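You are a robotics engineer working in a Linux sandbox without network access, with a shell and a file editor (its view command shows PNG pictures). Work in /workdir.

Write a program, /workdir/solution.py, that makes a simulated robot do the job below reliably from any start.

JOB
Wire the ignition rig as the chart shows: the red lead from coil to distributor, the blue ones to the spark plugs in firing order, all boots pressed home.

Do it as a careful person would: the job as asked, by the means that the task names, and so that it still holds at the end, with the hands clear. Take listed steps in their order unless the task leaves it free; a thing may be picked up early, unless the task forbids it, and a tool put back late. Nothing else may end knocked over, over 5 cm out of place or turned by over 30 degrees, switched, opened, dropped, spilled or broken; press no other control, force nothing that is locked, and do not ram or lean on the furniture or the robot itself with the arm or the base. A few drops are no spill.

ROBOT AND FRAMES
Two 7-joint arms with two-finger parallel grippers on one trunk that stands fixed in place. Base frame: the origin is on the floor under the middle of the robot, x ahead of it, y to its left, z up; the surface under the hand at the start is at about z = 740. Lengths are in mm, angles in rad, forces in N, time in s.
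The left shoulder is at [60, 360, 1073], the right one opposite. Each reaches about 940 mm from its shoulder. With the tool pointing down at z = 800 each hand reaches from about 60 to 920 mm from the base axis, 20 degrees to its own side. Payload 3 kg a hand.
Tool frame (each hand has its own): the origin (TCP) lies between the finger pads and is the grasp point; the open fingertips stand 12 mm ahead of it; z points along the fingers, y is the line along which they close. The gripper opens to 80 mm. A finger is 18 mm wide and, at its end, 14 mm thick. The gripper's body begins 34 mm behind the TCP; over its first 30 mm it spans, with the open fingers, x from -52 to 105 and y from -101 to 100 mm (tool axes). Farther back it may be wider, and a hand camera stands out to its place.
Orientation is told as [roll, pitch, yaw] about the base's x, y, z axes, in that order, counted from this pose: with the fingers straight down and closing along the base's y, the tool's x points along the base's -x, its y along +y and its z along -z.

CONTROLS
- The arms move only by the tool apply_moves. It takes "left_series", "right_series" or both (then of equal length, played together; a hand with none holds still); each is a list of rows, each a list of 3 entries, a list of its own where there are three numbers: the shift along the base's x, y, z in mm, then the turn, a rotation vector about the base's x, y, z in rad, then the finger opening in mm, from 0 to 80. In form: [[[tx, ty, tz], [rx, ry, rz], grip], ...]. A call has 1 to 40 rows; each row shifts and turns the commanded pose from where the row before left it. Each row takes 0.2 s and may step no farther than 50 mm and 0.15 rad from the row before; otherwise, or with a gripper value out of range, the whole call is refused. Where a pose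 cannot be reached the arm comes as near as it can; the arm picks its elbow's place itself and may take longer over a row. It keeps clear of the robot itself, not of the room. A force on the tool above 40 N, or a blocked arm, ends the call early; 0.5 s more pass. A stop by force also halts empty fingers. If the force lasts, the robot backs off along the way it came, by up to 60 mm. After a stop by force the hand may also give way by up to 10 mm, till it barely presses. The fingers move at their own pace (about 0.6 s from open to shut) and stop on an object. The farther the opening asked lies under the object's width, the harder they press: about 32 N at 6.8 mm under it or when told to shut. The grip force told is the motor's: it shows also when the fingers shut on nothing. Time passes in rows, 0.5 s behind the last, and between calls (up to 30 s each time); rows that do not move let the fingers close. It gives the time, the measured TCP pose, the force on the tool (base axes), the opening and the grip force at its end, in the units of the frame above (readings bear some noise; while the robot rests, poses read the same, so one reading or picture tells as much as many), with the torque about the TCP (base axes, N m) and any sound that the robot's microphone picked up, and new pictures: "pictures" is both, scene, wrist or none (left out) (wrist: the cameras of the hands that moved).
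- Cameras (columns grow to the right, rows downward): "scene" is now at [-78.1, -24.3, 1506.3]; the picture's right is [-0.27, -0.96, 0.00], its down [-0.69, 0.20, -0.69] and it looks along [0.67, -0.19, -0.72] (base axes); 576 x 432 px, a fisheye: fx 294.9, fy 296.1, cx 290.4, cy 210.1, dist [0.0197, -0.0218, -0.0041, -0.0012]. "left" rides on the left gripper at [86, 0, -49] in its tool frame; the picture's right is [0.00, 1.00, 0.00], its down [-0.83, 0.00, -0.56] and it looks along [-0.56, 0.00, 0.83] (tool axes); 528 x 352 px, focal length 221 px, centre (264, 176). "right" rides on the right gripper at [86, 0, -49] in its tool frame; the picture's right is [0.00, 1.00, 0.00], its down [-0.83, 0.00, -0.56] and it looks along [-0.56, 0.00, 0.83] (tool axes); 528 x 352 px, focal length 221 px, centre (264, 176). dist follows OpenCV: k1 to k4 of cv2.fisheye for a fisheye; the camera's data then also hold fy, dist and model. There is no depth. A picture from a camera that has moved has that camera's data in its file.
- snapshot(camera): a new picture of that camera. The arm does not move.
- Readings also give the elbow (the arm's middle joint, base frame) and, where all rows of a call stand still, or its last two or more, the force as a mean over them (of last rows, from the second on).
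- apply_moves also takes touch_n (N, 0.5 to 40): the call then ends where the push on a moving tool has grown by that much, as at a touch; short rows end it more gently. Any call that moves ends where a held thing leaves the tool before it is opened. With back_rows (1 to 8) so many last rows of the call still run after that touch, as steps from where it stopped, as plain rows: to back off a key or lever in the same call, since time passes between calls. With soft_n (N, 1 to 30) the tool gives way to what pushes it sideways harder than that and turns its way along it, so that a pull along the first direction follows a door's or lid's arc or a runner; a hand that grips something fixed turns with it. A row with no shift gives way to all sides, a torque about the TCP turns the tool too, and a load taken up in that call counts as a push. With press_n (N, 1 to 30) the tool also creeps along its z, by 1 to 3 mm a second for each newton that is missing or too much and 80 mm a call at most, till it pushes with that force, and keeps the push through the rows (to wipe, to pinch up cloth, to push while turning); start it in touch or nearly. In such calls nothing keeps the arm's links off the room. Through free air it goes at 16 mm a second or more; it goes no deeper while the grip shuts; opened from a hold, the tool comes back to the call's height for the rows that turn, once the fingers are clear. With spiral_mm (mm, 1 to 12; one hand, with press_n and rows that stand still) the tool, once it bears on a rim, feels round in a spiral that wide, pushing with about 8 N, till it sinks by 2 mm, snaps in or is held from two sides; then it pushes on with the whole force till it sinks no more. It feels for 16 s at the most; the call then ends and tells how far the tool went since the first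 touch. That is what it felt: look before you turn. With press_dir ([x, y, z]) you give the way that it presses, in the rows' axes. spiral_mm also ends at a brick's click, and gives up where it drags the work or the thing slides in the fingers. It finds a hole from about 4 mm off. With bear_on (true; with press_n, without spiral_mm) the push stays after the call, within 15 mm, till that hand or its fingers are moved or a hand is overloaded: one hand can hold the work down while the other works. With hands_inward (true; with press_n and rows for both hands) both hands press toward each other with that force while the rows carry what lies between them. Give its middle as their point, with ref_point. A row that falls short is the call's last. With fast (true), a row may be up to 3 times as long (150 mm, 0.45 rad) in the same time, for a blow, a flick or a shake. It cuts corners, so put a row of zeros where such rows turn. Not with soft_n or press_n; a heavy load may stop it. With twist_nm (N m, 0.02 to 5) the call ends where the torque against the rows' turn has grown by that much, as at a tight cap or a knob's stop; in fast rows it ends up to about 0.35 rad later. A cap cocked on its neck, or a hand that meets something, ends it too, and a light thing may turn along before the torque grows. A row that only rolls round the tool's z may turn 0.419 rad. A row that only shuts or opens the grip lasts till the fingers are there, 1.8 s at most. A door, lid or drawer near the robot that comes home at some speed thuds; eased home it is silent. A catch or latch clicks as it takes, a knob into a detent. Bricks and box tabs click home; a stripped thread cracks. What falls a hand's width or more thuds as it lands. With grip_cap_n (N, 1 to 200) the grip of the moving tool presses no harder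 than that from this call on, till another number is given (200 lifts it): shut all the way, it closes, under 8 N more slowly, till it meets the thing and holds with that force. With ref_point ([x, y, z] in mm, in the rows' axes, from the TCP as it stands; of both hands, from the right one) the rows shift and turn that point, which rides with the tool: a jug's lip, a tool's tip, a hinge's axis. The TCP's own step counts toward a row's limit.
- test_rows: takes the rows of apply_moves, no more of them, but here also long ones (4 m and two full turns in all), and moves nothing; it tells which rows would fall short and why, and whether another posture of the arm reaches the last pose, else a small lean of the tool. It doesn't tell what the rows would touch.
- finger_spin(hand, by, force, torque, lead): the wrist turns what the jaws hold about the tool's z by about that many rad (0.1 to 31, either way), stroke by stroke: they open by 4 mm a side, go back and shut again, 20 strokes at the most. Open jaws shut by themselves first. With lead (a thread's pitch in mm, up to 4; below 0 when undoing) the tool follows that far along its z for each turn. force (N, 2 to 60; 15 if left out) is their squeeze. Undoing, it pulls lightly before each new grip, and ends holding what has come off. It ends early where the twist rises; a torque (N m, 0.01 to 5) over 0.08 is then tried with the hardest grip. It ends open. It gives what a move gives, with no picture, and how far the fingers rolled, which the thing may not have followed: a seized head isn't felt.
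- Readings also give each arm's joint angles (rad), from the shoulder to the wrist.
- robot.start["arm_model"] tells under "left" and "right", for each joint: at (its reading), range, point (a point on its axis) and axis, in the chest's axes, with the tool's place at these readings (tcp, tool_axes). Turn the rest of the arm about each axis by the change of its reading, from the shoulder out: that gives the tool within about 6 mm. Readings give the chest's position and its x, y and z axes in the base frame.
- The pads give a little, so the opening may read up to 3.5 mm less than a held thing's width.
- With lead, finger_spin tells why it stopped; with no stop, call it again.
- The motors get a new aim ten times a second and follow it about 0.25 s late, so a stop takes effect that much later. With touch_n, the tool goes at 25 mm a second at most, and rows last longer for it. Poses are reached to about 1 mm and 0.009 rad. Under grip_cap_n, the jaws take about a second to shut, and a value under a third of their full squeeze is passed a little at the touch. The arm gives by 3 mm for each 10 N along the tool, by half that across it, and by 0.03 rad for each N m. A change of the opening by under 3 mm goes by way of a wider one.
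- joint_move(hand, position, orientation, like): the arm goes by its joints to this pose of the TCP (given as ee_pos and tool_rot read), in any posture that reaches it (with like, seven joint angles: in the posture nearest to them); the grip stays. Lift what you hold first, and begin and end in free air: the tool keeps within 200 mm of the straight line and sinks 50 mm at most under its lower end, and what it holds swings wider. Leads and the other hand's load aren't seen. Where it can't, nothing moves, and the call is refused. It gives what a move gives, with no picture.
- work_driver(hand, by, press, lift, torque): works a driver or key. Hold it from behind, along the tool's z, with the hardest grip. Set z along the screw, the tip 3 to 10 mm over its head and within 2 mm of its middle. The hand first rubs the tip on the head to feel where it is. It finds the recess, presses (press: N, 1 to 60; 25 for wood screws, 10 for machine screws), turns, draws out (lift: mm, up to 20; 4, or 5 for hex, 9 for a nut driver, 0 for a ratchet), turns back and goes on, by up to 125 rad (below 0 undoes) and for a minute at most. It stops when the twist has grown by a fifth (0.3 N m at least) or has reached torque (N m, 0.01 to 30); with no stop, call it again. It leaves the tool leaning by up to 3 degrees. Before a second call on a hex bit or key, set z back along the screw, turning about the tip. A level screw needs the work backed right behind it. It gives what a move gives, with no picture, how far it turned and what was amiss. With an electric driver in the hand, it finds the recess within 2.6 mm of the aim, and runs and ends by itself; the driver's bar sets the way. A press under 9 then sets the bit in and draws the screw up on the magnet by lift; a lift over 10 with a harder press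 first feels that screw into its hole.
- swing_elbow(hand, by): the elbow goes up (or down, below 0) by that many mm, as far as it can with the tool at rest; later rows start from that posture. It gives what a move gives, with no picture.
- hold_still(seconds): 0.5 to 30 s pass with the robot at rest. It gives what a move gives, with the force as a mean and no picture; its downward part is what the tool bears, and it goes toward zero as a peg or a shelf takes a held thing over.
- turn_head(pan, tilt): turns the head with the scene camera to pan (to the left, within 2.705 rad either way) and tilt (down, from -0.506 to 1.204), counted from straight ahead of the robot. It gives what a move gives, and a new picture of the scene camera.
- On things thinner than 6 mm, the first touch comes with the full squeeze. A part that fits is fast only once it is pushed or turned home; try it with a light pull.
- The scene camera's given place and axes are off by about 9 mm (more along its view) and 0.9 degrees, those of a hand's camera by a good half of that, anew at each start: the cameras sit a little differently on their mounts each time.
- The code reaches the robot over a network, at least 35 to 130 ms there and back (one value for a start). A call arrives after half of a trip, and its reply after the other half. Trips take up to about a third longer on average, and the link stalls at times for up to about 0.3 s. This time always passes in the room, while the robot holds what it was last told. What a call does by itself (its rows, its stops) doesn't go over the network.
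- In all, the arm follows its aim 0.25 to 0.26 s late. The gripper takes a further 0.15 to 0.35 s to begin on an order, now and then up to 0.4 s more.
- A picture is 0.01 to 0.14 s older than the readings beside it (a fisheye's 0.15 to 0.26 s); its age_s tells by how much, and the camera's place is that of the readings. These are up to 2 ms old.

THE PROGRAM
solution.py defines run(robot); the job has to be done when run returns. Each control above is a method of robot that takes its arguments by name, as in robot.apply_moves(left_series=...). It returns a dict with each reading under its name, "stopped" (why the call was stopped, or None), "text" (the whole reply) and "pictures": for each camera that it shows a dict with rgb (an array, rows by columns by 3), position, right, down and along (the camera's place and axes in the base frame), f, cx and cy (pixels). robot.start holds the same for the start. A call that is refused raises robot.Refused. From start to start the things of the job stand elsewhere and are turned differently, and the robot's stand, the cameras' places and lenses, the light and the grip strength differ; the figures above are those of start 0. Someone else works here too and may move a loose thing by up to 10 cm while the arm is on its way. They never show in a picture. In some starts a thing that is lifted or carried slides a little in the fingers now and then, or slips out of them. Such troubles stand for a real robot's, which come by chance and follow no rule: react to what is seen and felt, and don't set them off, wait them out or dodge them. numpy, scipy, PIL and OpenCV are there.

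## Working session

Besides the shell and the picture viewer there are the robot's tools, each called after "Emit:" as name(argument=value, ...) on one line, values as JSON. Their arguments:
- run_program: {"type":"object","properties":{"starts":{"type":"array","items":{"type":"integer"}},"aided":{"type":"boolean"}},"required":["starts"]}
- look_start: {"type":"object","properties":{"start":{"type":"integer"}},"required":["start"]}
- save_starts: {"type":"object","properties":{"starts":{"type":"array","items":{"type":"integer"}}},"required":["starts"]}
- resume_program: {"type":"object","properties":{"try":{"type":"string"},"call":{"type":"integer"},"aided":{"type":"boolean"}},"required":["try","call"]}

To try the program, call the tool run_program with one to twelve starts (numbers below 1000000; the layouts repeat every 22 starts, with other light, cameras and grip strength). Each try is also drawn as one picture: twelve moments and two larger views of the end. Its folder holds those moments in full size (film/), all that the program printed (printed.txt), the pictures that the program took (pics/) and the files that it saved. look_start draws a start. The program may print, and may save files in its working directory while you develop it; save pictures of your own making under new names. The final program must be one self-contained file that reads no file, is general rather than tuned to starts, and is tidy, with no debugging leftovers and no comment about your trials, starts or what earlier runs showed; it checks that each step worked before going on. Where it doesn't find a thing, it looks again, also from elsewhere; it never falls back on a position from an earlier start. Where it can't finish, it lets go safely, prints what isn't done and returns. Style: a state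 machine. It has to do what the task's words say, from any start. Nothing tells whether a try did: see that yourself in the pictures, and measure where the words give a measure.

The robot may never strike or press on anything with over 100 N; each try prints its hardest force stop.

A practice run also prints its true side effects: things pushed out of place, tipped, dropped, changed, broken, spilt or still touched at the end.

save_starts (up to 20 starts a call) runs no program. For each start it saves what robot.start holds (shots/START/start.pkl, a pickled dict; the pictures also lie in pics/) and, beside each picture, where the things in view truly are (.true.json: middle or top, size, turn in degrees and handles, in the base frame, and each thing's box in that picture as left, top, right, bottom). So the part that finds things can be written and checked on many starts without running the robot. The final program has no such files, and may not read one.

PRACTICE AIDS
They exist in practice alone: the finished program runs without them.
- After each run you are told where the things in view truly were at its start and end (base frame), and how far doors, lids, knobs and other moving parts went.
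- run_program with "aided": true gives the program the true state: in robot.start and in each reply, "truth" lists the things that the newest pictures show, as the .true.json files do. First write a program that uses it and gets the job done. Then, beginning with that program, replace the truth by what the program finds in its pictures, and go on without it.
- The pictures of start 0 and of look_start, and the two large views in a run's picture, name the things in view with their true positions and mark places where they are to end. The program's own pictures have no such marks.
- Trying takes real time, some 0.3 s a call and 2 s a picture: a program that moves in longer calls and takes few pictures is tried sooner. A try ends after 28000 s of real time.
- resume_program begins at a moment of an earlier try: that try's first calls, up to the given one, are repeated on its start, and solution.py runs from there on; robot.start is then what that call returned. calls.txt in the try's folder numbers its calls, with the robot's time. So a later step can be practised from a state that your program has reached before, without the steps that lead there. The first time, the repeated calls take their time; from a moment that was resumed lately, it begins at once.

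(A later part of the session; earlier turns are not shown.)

```bash
cd /workdir && cat sh.sh && wc src/*.py && sh sh.sh 025 | head -200
```

```text
# usage: sh sh.sh RUN : compact logs
for f in runs/$1_start*; do echo "== ${f##*start}"; grep -v "^  S\|^rig\|^sim\|^All\|^view left" $f/log.txt | sed -e 's/ cpu .*//' -e 's/ from \[.*//' -e 's/grip //' -e 's/ back 0//' -e 's/ cost 0\.[0-9]//' -e 's/ cost / c/' -e 's/seat //' -e 's/ left 0.35//' -e 's/ \(left\|right\) 0.72//' -e 's/ right 0.35/ R/' -e 's/; the comm.*//' -e 's/heard=None stopped=stopped//' | tr '\n' ';' | sed 's/  */ /g'; echo; done
  111   403  3092 src/10_head.py
   81   633  4437 src/20_kin.py
  216  1207  9078 src/30_things.py
  131   714  6274 src/40_view.py
  222  1659 13389 src/45_scene.py
  242  1275 11501 src/50_arm.py
  250  2026 15593 src/60_errands.py
  339  2181 19182 src/70_job.py
 1592 10098 82546 total
== 66
E1 uncross -1 left 0.05 back 70 c5.6;E2 aside ;E3 aside c1.8;E4 aside left -0.05 back 115 c9.4;E5 aside R c2.1;E6 coil R;E7 centre;E8 plug 2;E9 plug 4;E10 plug 3;E11 turn over by 1.4 left -0.20 c1.0; #666 apply_moves heard=thud stopped=None;E12 plug 1;E13 near left c1.7;E14 far left c5.9; #819 apply_moves in row 8 (left hand): the force on the tool changed by as much;E15 far right c2.6;E16 near right;
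== 67
E1 aside ;E2 aside c4.5;E3 aside c5.3;E4 make room c3.7;E5 aside R c2.3;E6 uncross -1 c5.4;E7 turn over by 1.4 left -0.20 c6.8; gripped w 15.9 true-held [ 0.7 -0.2 0. ] tilt 95 vs 86;E8 coil R;E9 centre;E10 plug 2;E11 plug 4;E12 plug 3;E13 plug 1 left 0.05 c1.5;E14 near left; #803 spiral ['the left tool went since the first touch: [-0.3, 0.4, -8.1]', 'stopped in row 5 (left hand): it sank and bears again, or is held from two sides;E15 far left;E16 far right c2.5;E17 near right;
== 71
E1 aside ;E2 aside c1.3;E3 aside left -0.05 back 67 c9.0;E4 aside c8.0;E5 aside left 0.05 back 67 c5.0;E6 coil R;E7 centre;E8 plug 2;E9 plug 4;E10 plug 3;E11 plug 1;E12 near left;E13 far left;E14 far right c1.0;E15 near right;
== 73
E1 aside ;E2 aside c1.4;E3 aside c3.7;E4 aside c6.9;E5 uncross +1 R c4.2;E6 coil R; carried w 18.4 true-held [ 0.3 -0.5 -1.2] tilt 99 vs 90;E7 centre;E8 plug 2;E9 plug 4;E10 plug 3;E11 plug 1;E12 near left c8.9; #721 force left [-0.7, 2.0, 6.5] [-208, 98, 22]; #722 force left [-2.4, -0.3, 5.6] [-208, 97, 22]; #734 spiral ['the left tool went since the first touch: [-0.6, 0.8, -10.2]', 'stopped in row 5 (left hand): it sank and bears again, or is held from two sides;E13 far left;E14 far right;E15 near right c12.3;
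== 75
E1 aside left -0.20;E2 make room c1.3;E3 uncross -1 left -0.20 c3.4;E4 uncross +1 c5.4;E5 aside c6.4;E6 turn over by 1.4 left -0.20 c6.8; #363 apply_moves heard=thud stopped=None;E7 coil R;E8 centre;E9 plug 2;E10 plug 4;E11 plug 3;E12 turn over by 1.4 left -0.20;E13 plug 1 left 0.05 c1.5;E14 near left c2.7;E15 far left c5.6; #864 apply_moves in row 8 (left hand): the force on the tool changed by as much; carried w 18.2 true-held [ 1.9 -0.2 0.2] tilt 10 vs 0;E16 far right c2.7;E17 near right c15.8;
== 76
E1 aside left -0.20;E2 aside c1.5;E3 make room left -0.20 c1.0;E4 make room c1.3;E5 aside c2.2;E6 aside c7.7;E7 uncross +1 right 0.05 back 118 c4.3; #400 refused [0.56, 0.42, -0.63, 2.46, -2.38, -0.38, -0.92] [1.14, -0.2, -1.39, 2.92, -1.45, 0.08, -2.16] [ 390. -325. 855.]; #402 refused [0.6, 0.09, -0.71, 2.64, -2.48, -0.21, -0.92] [0.71, -0.23, -0.65, 2.83, -0.24, 0.68, -3.04] [ 388. -325. 881.]; #404 refused [0.65, 0.26, -0.62, 2.38, -2.86, -0.57, -0.38] [1.18, -0.35, -1.32, 2.91, -0.89, 0.42, -2.61] [ 390. -325. 855.]; #406 refused [0.71, 0.27, -0.72, 2.44, -2.74, -0.48, -0.52] [1.12, -0.36, -1.11, 2.81, -0.52, 0.75, -2.84] [ 388. -325. 881.];carry: joint_move was refused: it found no way there; nothing moved; #412 refused [0.52, 0.43, -0.59, 2.47, -2.36, -0.36, -0.94] [1.11, -0.08, -1.34, 2.92, -1.37, -0.04, -2.19] [ 390. -324. 851.]; #420 refused [1.07, 0.14, -1.26, 2.76, -1.92, -0.24, -1.55] [1.11, -0.08, -1.34, 2.92, -1.37, -0.04, -2.19] [ 390. -324. 851.];E8 uncross +1 right -0.05 back 106 c4.1;E9 coil R;E10 centre;E11 plug 2;E12 plug 4;E13 plug 3;E14 plug 1;E15 near left;E16 far left;E17 far right;E18 near right c2.2;
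== 79
E1 aside left -0.20;E2 aside c2.9;E3 aside c2.4;E4 coil R;E5 centre;E6 plug 2;E7 plug 4;E8 plug 3; gripped w 16.3 true-held [-0.5 0.1 0.7] tilt 98 vs 80;E9 plug 1 left -0.20 c2.8; carried w 15.9 true-held [0.5 0.4 0.3] tilt 99 vs 90; #540 spiral ['the left tool went since the first touch: [14.5, -0.1, -0.4]', 'stopped in row 5 (left hand): it sank and bears again, or is held from two sides; #543 spiral ['the left tool went since the first touch: [22.1, -0.3, 0.0]', 'stopped in row 5 (left hand): it sank and bears again, or is held from two sides;E10 near left c13.2; #584 force left [2.9, -2.0, 17.0] [-89, 149, 44]; #585 apply_moves in row 8 (left hand): the force on the tool changed by as much; #585 force left [-3.0, -3.8, 10.0] [-92, 146, 22]; #586 force left [-1.3, -3.2, 10.9] [-92, 147, 23]; #588 apply_moves in row 4 (left hand): the force on the tool changed by as much; #588 force left [1.0, -1.3, -10.0] [-92, 150, 45];carry: the lead does not come up freely; #589 force left [-0.7, -3.2, 7.7] [-90, 148, 29]; #590 force left [-2.1, -3.4, 3.5] [-90, 146, 32]; #591 force left [3.2, -4.8, -0.9] [-104, 155, 44]; #592 force left [-3.7, -4.9, 0.4] [-105, 153, 43];E11 draw by cable right 0.05 back 46 c4.8; #628 apply_moves in row 8 (right hand): the force on the tool changed by as muc; #628 force right [-0.2, -1.2, 4.9] [-124, 170, 24];grasp: a finger has come down on something; AJAR {'plug 4': [2.09, 0.97]};E12 anew plug 4; #666 joint_move heard=pop stopped=None;E13 near left c17.0; #704 force left [1.0, 0.9, 20.1] [-83, 148, 45]; #705 apply_moves in row 4 (left hand): the force on the tool changed by as much; #705 force left [-0.7, 1.2, 13.8] [-83, 148, 47];grasp: a finger has come down on something; AJAR {'plug 4': [2.14, 0.94]};E14 anew plug 4; #743 joint_move heard=pop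 stopped=None;E15 draw by cable right 0.05 back 34 c4.9; #780 force right [1.1, -1.1, 12.8] [-113, 166, 42]; #781 apply_moves in row 5 (right hand): the force on the tool changed by as muc; #781 force right [-3.9, -2.6, 10.3] [-112, 166, 42];grasp: a finger has come down on something; #782 force right [-8.8, -5.1, 6.4] [-114, 165, 43];E16 draw by cable right 0.05 back 46 c6.0; #818 apply_moves in row 8 (right hand): the force on the tool changed by as muc; #818 force right [2.3, 0.3, 5.1] [-125, 171, 22]; #821 force right [-5.3, -0.9, -2.7] [-127, 170, 59]; #822 force right [5.6, 4.8, -9.6] [-125, 169, 85];carry: the right hand is caught on something; #823 force right [5.3, 3.9, -8.8] [-125, 170, 86];E17 near left c14.8; #862 force left [1.2, -0.2, 24.3] [-81, 152, 46]; #863 apply_moves in row 3 (left hand): the force on the tool changed by as much; #863 force left [-1.0, 1.4, 14.1] [-81, 151, 49];grasp: a finger has come down on something; AJAR {'plug 4': [2.32, 0.97]};E18 anew plug 4; #901 joint_move heard=pop stopped=None;E19 draw by cable right 0.05 back 106 c3.2; #947 force right [10.7, -0.3, -10.7] [-235, 197, 183];carry: the right hand is caught on something;E20 near left c12.5; #987 joint_move (left hand): the force on the tool passed its limit at 40 N (t; #987 force left [-5.8, 2.5, 4.6] [-82, 213, 55];grasp: stopped (left hand): the force on the tool passed its limit at 40 N (the readings are from after the stop); #988 force left [-6.9, 6.7, 5.7] [-84, 215, 56];E21 near left c15.5; #1022 joint_move (left hand): the force on the tool passed its limit at 40 N (t; #1022 force left [-6.3, 1.5, 7.3] [-82, 213, 54];grasp: stopped (left hand): the force on the tool passed its limit at 40 N (the readings are from after the stop); #1023 force left [-5.1, 10.5, 3.9] [-85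, 217, 56];E22 draw by cable right 0.05 back 70 c4.8; #1070 force right [0.3, -0.7, 5.9] [-267, 160, 25];E23 near left c6.1;E24 far left c15.6;E25 far right c6.3;E26 near right c12.2;
== 80
E1 aside R c2.1;E2 aside left -0.20;E3 uncross -1 left 0.05 c3.1; gripped w 18.3 true-held [0.3 0.7 0. ] tilt 101 vs 86;E4 make room c1.1;E5 aside c3.5;E6 uncross -1 c7.6;E7 aside c6.1;E8 turn over by 1.4 left -0.20 c6.5;E9 coil R;E10 centre;E11 plug 2;E12 plug 4;E13 plug 3;E14 turn over by 1.4 left -0.20;E15 plug 1;E16 near left c8.5; #957 force left [-0.9, 0.5, 6.1] [-231, 92, 22]; #958 force left [-1.4, 0.9, 5.4] [-231, 91, 22];E17 far left; carried w 18.2 true-held [ 2.4 0.5 -1.7] tilt 6 vs 0; #1028 force left [-2.2, -5.7, 0.9] [4, 119, 171];E18 far right c1.1;E19 near right c13.1;
== 81
E1 aside left -0.20;E2 aside left -0.20 c2.3;E3 aside c2.3; #190 refused [0.47, 0.34, -0.26, 2.83, 0.02, -0.37, -2.9] [0.18, -0.33, 0.0, 2.86, -0.05, 0.48, -2.89] [432. 291. 937.];E4 coil R;E5 centre;E6 plug 2;E7 plug 4;E8 plug 3;E9 draw by cable right 0.05 back 46 c2.1; #539 apply_moves in row 8 (right hand): the force on the tool changed by as muc; #539 force right [-0.5, -0.4, 7.0] [-111, 190, 43];grasp: a finger has come down on something;E10 draw by cable right 0.05 back 130 c2.8;E11 plug 1 left -0.20 c2.8;E12 near left c1.8; #698 refused [-0.44, 0.41, 0.87, 2.52, -1.98, -0.02, -1.94] [1.32, 0.11, -0.97, 2.62, -1.77, -0.41, -2.01] [368. 89. 907.]; #711 refused [1.39, 0.05, -1.03, 2.81, -1.14, -0.45, -2.5] [1.68, -0.18, -1.21, 2.84, -0.69, -0.13, -2.76] [393. 76. 928.]; #713 refused [1.36, 0.05, -0.98, 2.6, -1.74, -0.32, -1.69] [1.68, -0.27, -1.1, 2.77, -0.36, 0.25, -3.01] [393. 76. 928.]; #715 refused [1.32, 0.25, -0.85, 2.26, -2.43, -0.57, -0.85] [1.57, -0.23, -0.96, 2.78, -0.19, 0.23, -3.14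] [393. 76. 928.]; #717 refused [1.32, 0.25, -0.86, 2.26, -2.43, -0.57, -0.84] [1.46, -0.21, -0.82, 2.78, -0.05, 0.23, -3.24] [393. 76. 928.]; #719 refused [1.33, 0.25, -0.86, 2.25, -2.44, -0.56, -0.83] [1.28, -0.16, -0.61, 2.68, 0.06, 0.39, -3.14] [405. 70. 938.];carry: joint_move was refused: it found no way there; nothing moved; #722 refused [0.12, 0.08, 0.26, 2.57, -2.0, -0.32, -1.8] [-0.71, 0.58, 1.11, 2.58, -1.85, 0.17, -2.19] [382. 60. 855.]; #743 refused [-1.13, 1.06, 1.22, 2.71, -2.35, 0.39, -2.18] [-1.39, 1.13, 1.54, 2.84, -1.87, 0.51, -2.54] [363. 99. 940.]; #746 refused [-1.3, 1.05, 1.43, 2.8, -2.04, 0.42, -2.4] [-1.39, 1.13, 1.54, 2.84, -1.87, 0.51, -2.54] [363. 99. 940.]; #748 refused [-1.36, 0.86, 1.57, 2.81, -1.9, 0.27, -2.38] [-1.46, 1.3, 1.48, 2.87, -2.1, 0.45, -2.49] [363. 99. 970.]; #750 refused [-1.43, 1.08, 1.54, 2.82, -2.19, 0.27, -2.26] [-1.5, 1.31, 1.59, 2.89, -1.95, 0.48, -2.56] [ 363. 99. 1000.];E13 near left c1.7; #797 refused [-0.13, 0.36, 0.61, 2.39, -2.35, -0.15, -1.5] [0.7, 0.1, -0.33, 2.54, -1.99, -0.38, -1.84] [372. 87. 907.]; #823 spiral ['the left tool went since the first touch: [-0.7, 0.0, -2.0]', 'stopped in row 5 (left hand): it sank and bears again, or is held from two sides;E14 far left c14.6; #864 apply_moves in row 5 (left hand): the force on the tool changed by as much;grasp: a finger has come down on something;E15 far left c16.9; #902 apply_moves in row 4 (left hand): the force on the tool changed by as much;grasp: a finger has come down on something;E16 draw by cable right 0.05 back 58 c8.2; #937 apply_moves in row 8 (right hand): the force on the tool changed by as muc;E17 far left; gripped w 18.0 true-held [ 2.6 0.1 -2.4] tilt 97 vs 90; carried w 17.9 true-held [ 2. 0.2 -2.7] tilt 7 vs 0;E18 far right;E19 near right c5.7;
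== 83
E1 aside ;E2 aside c1.4;E3 aside c2.4;E4 aside left 0.05 back 58 c10.6;E5 turn over by 1.4 left -0.20 c6.9;E6 coil R c6.6; #369 apply_moves in row 8 (right hand): the force on the tool changed by as muc; #375 joint_move heard=thud stopped=stopped (right hand): the held thing left the tool;carry: stopped (right hand): the held thing left the tool;E7 coil R;E8 centre;E9 plug 2;E10 plug 4;E11 plug 3;E12 plug 1;E13 near left;E14 far left c1.8;E15 far right;E16 near right c4.5;
== 86
E1 aside left -0.20;E2 make room left -0.20 c1.9;E3 aside c3.0;E4 aside c6.7;E5 uncross +1 right 0.05 back 118 c9.3;E6 coil R;E7 centre;E8 plug 2;E9 plug 4;E10 plug 3;E11 plug 1;E12 near left c8.3; #694 apply_moves in row 8 (left hand): the force on the tool changed by as much;E13 far left;E14 far right c3.1;E15 draw by cable right 0.05 back 94 c3.2;E16 near right c4.5;
== 87
E1 aside left -0.20;E2 aside c1.4;E3 uncross +1 right -0.05 back 106 c8.1;E4 aside left -0.20 c6.9;E5 coil R;E6 centre;E7 plug 2;E8 plug 4;E9 plug 3;E10 plug 1;E11 near left; #654 spiral ['the left tool went since the first touch: [-0.4, 0.1, -2.6]', 'stopped in row 5 (left hand): it sank and bears again, or is held from two sides;E12 far left;E13 far right;E14 near right c1.9;
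```

```bash
cd /workdir && cat src/10_head.py src/20_kin.py src/30_things.py
```

```text
"""Wires the ignition rig: red lead from coil to distributor, blue leads as the chart shows.

Lengths are in mm, angles in rad, forces in N, all in the robot's base frame unless named otherwise.
"""
import heapq
import itertools
from collections import Counter
from dataclasses import dataclass, field, replace
from enum import Enum, auto
from functools import cached_property

import cv2
import numpy as np
from scipy.ndimage import gaussian_filter1d
from scipy.optimize import least_squares, linear_sum_assignment
from scipy.spatial import cKDTree
from scipy.spatial.distance import cdist
from scipy.spatial.transform import Rotation

TABLE = 740.0
CLEAR = TABLE + 340  # a hand at this height passes over everything on the table
UP = np.array([0.0, 0.0, 1.0])
SIDE = {"left": 1, "right": -1}


class Setback(Exception):
    """A step did not work; the state machine looks again and tries anew."""


class Refusal(Setback):
    """The robot did not take an order."""


class Snag(Setback):
    """A hand, or the lead in it, has met something."""


# ---------------------------------------------------------------- geometry

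def norm(v):
    return np.linalg.norm(v, axis=-1)


def unit(v):
    v = np.asarray(v, float)
    return v / np.maximum(norm(v), 1e-9)[..., None]


def ramp(value, low, high):
    return np.clip((value - low) / (high - low), 0, 1)


def level(angle):
    """The level direction at this angle from the base's x."""
    return np.array([np.cos(angle), np.sin(angle), 0.0])


def turn(rotvec):
    return Rotation.from_rotvec(rotvec).as_matrix()


def rotvec(matrix):
    return Rotation.from_matrix(matrix).as_rotvec()


def across(v, axis):
    """The part of v at right angles to a unit axis."""
    return v - np.sum(v * axis, -1, keepdims=True) * axis


@dataclass
class Pose:
    """A place and axes. On a route, the hand may pitch by `slack` to suit the arm."""
    p: np.ndarray
    R: np.ndarray
    slack: float = 0.0

    def shifted(self, by, slack=0.0):
        return Pose(self.p + by, self.R, slack)

    def at_height(self, z, slack=0.0):
        return self.shifted(UP * (z - self.p[2]), slack)

    def world(self, local):
        return np.asarray(local) @ self.R.T + self.p

    def local(self, world):
        return (np.asarray(world) - self.p) @ self.R

    def toward(self, other, share):
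        return Pose(self.p + share * (other.p - self.p), turn(share * rotvec(other.R @ self.R.T)) @ self.R,
                    self.slack + share * (other.slack - self.slack))

    def gap(self, other):
        return norm(other.p - self.p), norm(rotvec(other.R @ self.R.T))


def subdivide(poses, step=35, angle=0.2):
    """The poses after the first, with more between them so that no step is longer than given."""
    out = []
    for a, b in zip(poses, poses[1:]):
        shift, swing = a.gap(b)
        n = int(max(shift / step, swing / angle)) + 1
        out += [a.toward(b, (i + 1) / n) for i in range(n)]
    return out


def grid(*ranges):
    return np.stack(np.meshgrid(*ranges, indexing="ij"), -1).reshape(-1, len(ranges)).astype(float)


# ---------------------------------------------------------------- arm postures

def angle_about(axis, a, b):
    """The turn about the axis that brings a toward b."""
    a, b = across(a, axis), across(b, axis)
    return np.arctan2(np.cross(a, b) @ axis, np.sum(a * b, -1))


def angles_about_two(outer, inner, a, b, branch):
    """Turns about two crossing axes, the inner one first, that bring a to b, and where there are such."""
    cos = outer @ inner
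    s = (b @ outer - cos * (a @ inner)) / (1 - cos ** 2)
    t = (a @ inner - cos * (b @ outer)) / (1 - cos ** 2)
    rest = (1 - s ** 2 - t ** 2 - 2 * s * t * cos) / (1 - cos ** 2)
    between = np.outer(s, outer) + np.outer(t, inner) + np.outer(branch * np.sqrt(np.abs(rest)), np.cross(outer, inner))
    return angle_about(outer, between, b), angle_about(inner, a, between), rest >= 0


class Kinematics:
    """One arm's joints, worked out for many postures at once."""

    EASY = np.array([0.2, 0.3, 0.0, 1.9, 0.4, 1.1, -1.6])
    WEIGHT = np.array([0.15, 0.1, 0.5, 0.05, 0.12, 0.25, 0.08])

    def __init__(self, model, chest):
        self.at = np.array(model["at"])
        self.low, self.high = np.array(model["range"]).T
        self.points = chest.world(model["point"])
        self.axes = unit(np.array(model["axis"]) @ chest.R.T)
        self.tool = Pose(chest.world(model["tcp"]), chest.R @ np.array(model["tool_axes"]).T)
        self.skew = [np.cross(np.eye(3), axis) for axis in self.axes]

    def spin(self, joint, by):
        K, by = self.skew[joint], by[:, None, None]
        return np.eye(3) + np.sin(by) * K + (1 - np.cos(by)) * (K @ K)

    def forward(self, q):
        """TCP, tool axes and the middles of balls along the arm, for each row of joint angles."""
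        R, t, points, axes = np.tile(np.eye(3), (len(q), 1, 1)), np.zeros((len(q), 3)), [], []
        for joint, point in enumerate(self.points):
            points.append(R @ point + t)
            axes.append(R @ self.axes[joint])
            R = R @ self.spin(joint, q[:, joint] - self.at[joint])
            t = points[-1] - R @ point
        tcp, elbow, wrist, flange = R @ self.tool.p + t, points[3], points[4], points[6]
        balls = [points[2], elbow + 50 * axes[3], elbow - 50 * axes[3], (2 * elbow + wrist) / 3,
                 (elbow + 2 * wrist) / 3, wrist + 55 * axes[5], wrist - 55 * axes[5], flange]
        return tcp, R @ self.tool.R, np.stack(balls, 1)

    def pose(self, q):
        p, R, _ = self.forward(np.array([q]))
        return Pose(p[0], R[0])

    def leeway(self, q):
        return np.minimum(q - self.low, self.high - q)

    def postures(self, pose):
        """All postures that reach the pose: in closed form, for each of many angles of the last joint."""
        last, wrist_branch, shoulder_branch = (a.ravel() for a in np.meshgrid(
            np.arange(self.low[6] + 0.11, self.high[6] - 0.1, 0.025) - self.at[6], (1, -1), (1, -1)))
        shoulder, elbow, wrist, flange = self.points[[0, 3, 4, 6]]
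        axes, moved = self.axes, pose.R @ self.tool.R.T
        R = moved @ self.spin(6, -last)
        span = shoulder - (pose.p + moved @ (flange - self.tool.p) + R @ (wrist - flange))
        upper, fore = norm(shoulder - elbow), norm(wrist - elbow)
        cos = (upper ** 2 + fore ** 2 - norm(span) ** 2) / (2 * upper * fore)
        bent = angle_about(axes[3], wrist - elbow, shoulder - elbow)
        q4 = bent - np.sign(bent) * np.arccos(np.clip(cos, -1, 1))
        seen_from_forearm = unit(elbow + self.spin(3, -q4) @ (shoulder - elbow) - wrist)
        seen_from_hand = unit(np.einsum("nji,nj->ni", R, span))
        q5, q6, wrist_ok = angles_about_two(axes[4], axes[5], seen_from_hand, seen_from_forearm, wrist_branch)
        R = R @ self.spin(5, -q6) @ self.spin(4, -q5) @ self.spin(3, -q4)
        q1, q2, shoulder_ok = angles_about_two(axes[0], axes[1], axes[2], R @ axes[2], shoulder_branch)
        q3 = angle_about(axes[2], axes[3], self.spin(1, -q2) @ self.spin(0, -q1) @ R @ axes[3])
        q = self.low + (np.column_stack([q1, q2, q3, q4, q5, q6, last]) + self.at - self.low) % (2 * np.pi)
        easy = (self.leeway(q).min(1) > 0.1) & (q[:, 3] > 0.6) & (np.abs(q[:, 2]) < 1.6)
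        return q[(np.abs(cos) < 1) & wrist_ok & shoulder_ok & easy]

    def strain(self, q):
        """How awkward postures are."""
        return (self.WEIGHT * (q - self.EASY) ** 2 + 5 * np.maximum(0.5 - self.leeway(q), 0) ** 2).sum(-1)


# ---------------------------------------------------------------- the things of the job

CABLE_RADIUS = 3.5
LEAD_LENGTH = 535.0  # from mouth to mouth
# The chart: the coil feeds the centre tower, and the others follow clockwise in the firing order 1-3-4-2.
WIRING = {"coil": "centre", "plug 1": "near left", "plug 3": "far left", "plug 4": "far right", "plug 2": "near right"}


@dataclass(frozen=True)
class Mould:
    """A kind of boot. `hold` and `depth` (how far a post goes in) count from the mouth."""
    colour: str
    radius: float
    length: float
    hold: float
    depth: float


BLACK = Mould("black", 9.0, 36.0, 20.0, 15.5)
ORANGE = Mould("orange", 8.0, 50.0, 25.0, 27.5)


@dataclass(eq=False)
class Boot:
    mould: Mould
    mouth: np.ndarray
    axis: np.ndarray  # out of the mouth
    post: str = None  # what it sits on
    seen: bool = True  # else it is only known from where its cable ends

    def behind_mouth(self, by):
        return self.mouth - np.multiply.outer(by, self.axis)

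    @property
    def middle(self):
        return self.behind_mouth(self.mould.length / 2)

    @property
    def tail(self):
        return self.behind_mouth(self.mould.length)

    def balls(self):
        return balls(self.behind_mouth(np.arange(6, self.mould.length - 6, 5)), self.mould.radius)


@dataclass(eq=False)
class Lead:
    """A lead, taken from one of its ends."""
    colour: str
    boot: Boot
    far_boot: Boot
    path: np.ndarray  # the cable from boot to far_boot

    def reversed(self):
        return Lead(self.colour, self.far_boot, self.boot, self.path[::-1])

    @property
    def posts(self):
        return {self.boot.post, self.far_boot.post} - {None}

    @property
    def curl(self):
        """1 where the far leg of the lead's loop lies left of the near one, -1 where it lies to the right."""
        ways = np.diff(self.path, axis=0)
        return -np.sign(np.cross(ways[:-1], ways[1:])[:, 2].sum())

    @property
    def crossed(self):
        """Whether the legs of the lead's loop touch, so that one may stay hooked on the other when lifted."""
        parts = self.balls()[:, :2]
        return cdist(parts[:len(parts) // 3], parts[-len(parts) // 3:]).min() < 18

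    @property
    def ahead(self):
        """The way in which the loop as a whole points; a kink may leave a boot pointing elsewhere."""
        return unit((self.boot.mouth + self.far_boot.mouth) / 2 - self.path[len(self.path) // 2])

    @property
    def tidy(self):
        """Whether the lead lies as it must for its near boot to go on a plug."""
        return self.curl < 0 and not self.crossed and self.boot.seen

    @property
    def pinned(self):
        """How surely the far leg lies on the near one, from 0 to 1."""
        parts = self.balls()
        return lies_on(parts[-len(parts) // 3:], parts[:len(parts) // 3])

    def balls(self):
        """The lead as an obstacle. Where it arches through the air it gives way, so it counts as thinner."""
        give = np.clip(0.3 * (self.path[:, 2] - TABLE - 25), 0, 9)
        return np.vstack([self.boot.balls(), balls(self.path, CABLE_RADIUS - give), self.far_boot.balls()[::-1]])


def lies_on(upper, lower):
    """How surely one string of balls lies on another, from 0 to 1."""
    apart = cdist(lower[:, :2], upper[:, :2])

    def heights(parts, apart):
        """Where two cables run together the views blend them, so their heights are taken from either side."""
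        sure = np.flatnonzero((apart.min(1) > 8) | (parts[:, 3] > CABLE_RADIUS))
        return np.interp(np.arange(len(parts)), sure, parts[sure, 2])

    i, j = np.nonzero(apart < np.maximum(lower[:, 3:], upper[:, 3]) + 2)
    above = heights(upper, apart.T)[j] - heights(lower, apart)[i]
    return ramp(above[above < 30], 0.5, 4).max(initial=0)


@dataclass
class Post:
    """A spark plug or tower that takes a boot."""
    name: str
    mould: Mould
    tip: np.ndarray
    axis: np.ndarray  # the way in which the boot is pushed on

    def seated(self):
        return Boot(self.mould, self.tip + self.axis * self.mould.depth, self.axis, self.name)


def balls(points, radius):
    points = np.reshape(points, (-1, 3))
    return np.column_stack([points, np.broadcast_to(radius, len(points))])


def box_skin(low, high, step):
    points = grid(*(np.linspace(a, b, int((b - a) / step) + 2) for a, b in zip(low, high)))
    return balls(points[(np.isclose(points, low) | np.isclose(points, high)).any(1)], 0)


class Rig:
    """The rig's parts. Its frame lies on the table under the distributor, with the plugs pointing along -x."""

    TOWER_HEIGHT = 118.6
    TOWERS = {"centre": (0, 0), "near left": (-22.35, 22.35), "far left": (22.35, 22.35),
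              "far right": (22.35, -22.35), "near right": (-22.35, -22.35)}
    PLUGS = {"plug %d" % (i + 1): (-50.0, 274.6 - 46 * i, 45.0) for i in range(4)}
    COIL = (-38.0, -120.5, 45.3)
    NEAR_EDGE, LEFT_EDGE, WALL = -352, 710, -595

    def __init__(self, frame):
        self.frame = frame
        self.ahead = frame.R[:, 0]
        posts = [Post(name, BLACK, frame.world([*at, self.TOWER_HEIGHT]), -UP) for name, at in self.TOWERS.items()]
        posts += [Post(name, ORANGE, frame.world(at), self.ahead) for name, at in self.PLUGS.items()]
        posts.append(Post("coil", BLACK, frame.world(self.COIL), self.ahead))
        self.posts = {post.name: post for post in posts}
        solid = self.solid()
        self.balls = balls(frame.world(solid[:, :3]), solid[:, 3])
        self.tree = cKDTree(self.balls[:, :3])

    def floor(self, points):
        """The height under which nothing lies at these points."""
        x, y, _ = np.moveaxis(self.frame.local(points), -1, 0)
        chart = np.where(np.abs(y - 160) < 270, 4 * np.maximum(x - 30, 0), 0)
        return TABLE + chart - 2 * np.maximum(self.NEAR_EDGE - 10 - x, 0)

    def heading(self, degrees):
        return self.frame.R @ level(np.radians(degrees))

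    def solid(self):
        """Balls over the rig, and over the space behind it where the chart and the battery stand."""
        ring = np.array([level(a) for a in np.arange(0, 6.28, 0.2)])
        cap = [ring * 37 + UP * z for z in range(8, 89, 8)] + [ring * r + UP * 88 for r in (12, 25)]
        coil = [ring[:, ::-1] * (22 if x > 30 else 12) + self.COIL + [x, 0, 0] for x in range(28, 150, 8)]
        return np.vstack([
            balls(cap, 6), balls(coil, 6), box_skin((45, -27, 15), (75, 27, 70), 10),
            balls([[*at, z] for at in self.TOWERS.values() for z in (98, 105, 112)], 6.5),
            balls([np.add(at, [x, 0, 0]) for at in (*self.PLUGS.values(), self.COIL) for x in range(6, 46, 6)], 6),
            box_skin((-40, -40, 8), (40, 40, 9), 8), box_skin((-4, 107, 0), (44, 305, 71), 10),
            balls([[62 + 0.5 * z, y, z] for y, z in grid(range(-110, 430, 18), range(0, 271, 18))], 0),
            box_skin((100, -560, 0), (300, -250, 195), 25), box_skin((100, 440, 0), (300, 640, 90), 25)])


# ---------------------------------------------------------------- keeping clear

LINK_RADIUS = 60.0
HAND_BALLS = np.array([[0, 0, -10, 40], [0, 70, -66, 45], [0, -70, -66, 45], [93, 0, -60, 20], [0, 0, -120, 55]])


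def hand_boxes(width):
    """The hand as rounded boxes in the tool frame: middle, half sizes, rounding."""
    boxes = [[0, 0, -49, 17, 95, 10, 5], [0, 0, -84, 24, 92, 14, 8], [-37, 0, -70, 15, 20, 25, 0],
             [93, 0, -60, 0, 0, 0, 18], [55, 0, -68, 25, 4, 0, 8], [0, 0, -145, 0, 0, 5, 52]]
    for side in (1, -1):
        for z, tall, thick in ((2, 10, 7), (-13, 5, 10), (-26, 8, 14)):
            boxes.append([0, side * (width / 2 + thick), z, 9, thick, tall, 0])
    boxes = np.array(boxes, float)
    return boxes[:, :3], boxes[:, 3:6], boxes[:, 6]


class Obstacles:
    """Balls that the robot keeps clear of, beside the table and the wall on its right; `soft` ones where it can."""

    def __init__(self, parts, wall, soft=()):
        self.balls, self.wall = np.vstack(parts), wall
        self.soft = Obstacles(soft, wall) if soft else None
        self.tree = cKDTree(self.balls[:, :3])

    def gap(self, points):
        apart, nearest = self.tree.query(points, distance_upper_bound=200)
        apart = apart - self.balls[np.minimum(nearest, len(self.balls) - 1), 3]
        return np.minimum(apart, np.minimum(points[..., 2] - TABLE, points[..., 1] - self.wall))

    def hand_gap(self, pose, width):
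        """The free space round a hand, up to 60 mm; the table only counts where the hand would touch it."""
        middle, half, rounding = hand_boxes(width)
        least = (pose.world(middle) - half @ np.abs(pose.R.T) - rounding[:, None]).min(0)
        if least[2] < TABLE + 0.3:
            return least[2] - TABLE - 10
        near = self.balls[self.tree.query_ball_point(pose.world([0, 0, -70]), 180)]
        beyond = np.abs(pose.local(near[:, :3])[:, None] - middle) - half
        apart = norm(np.maximum(beyond, 0)) + np.minimum(beyond.max(2), 0) - rounding - near[:, 3:]
        return min(apart.min(initial=60), least[1] - self.wall - 20)
```

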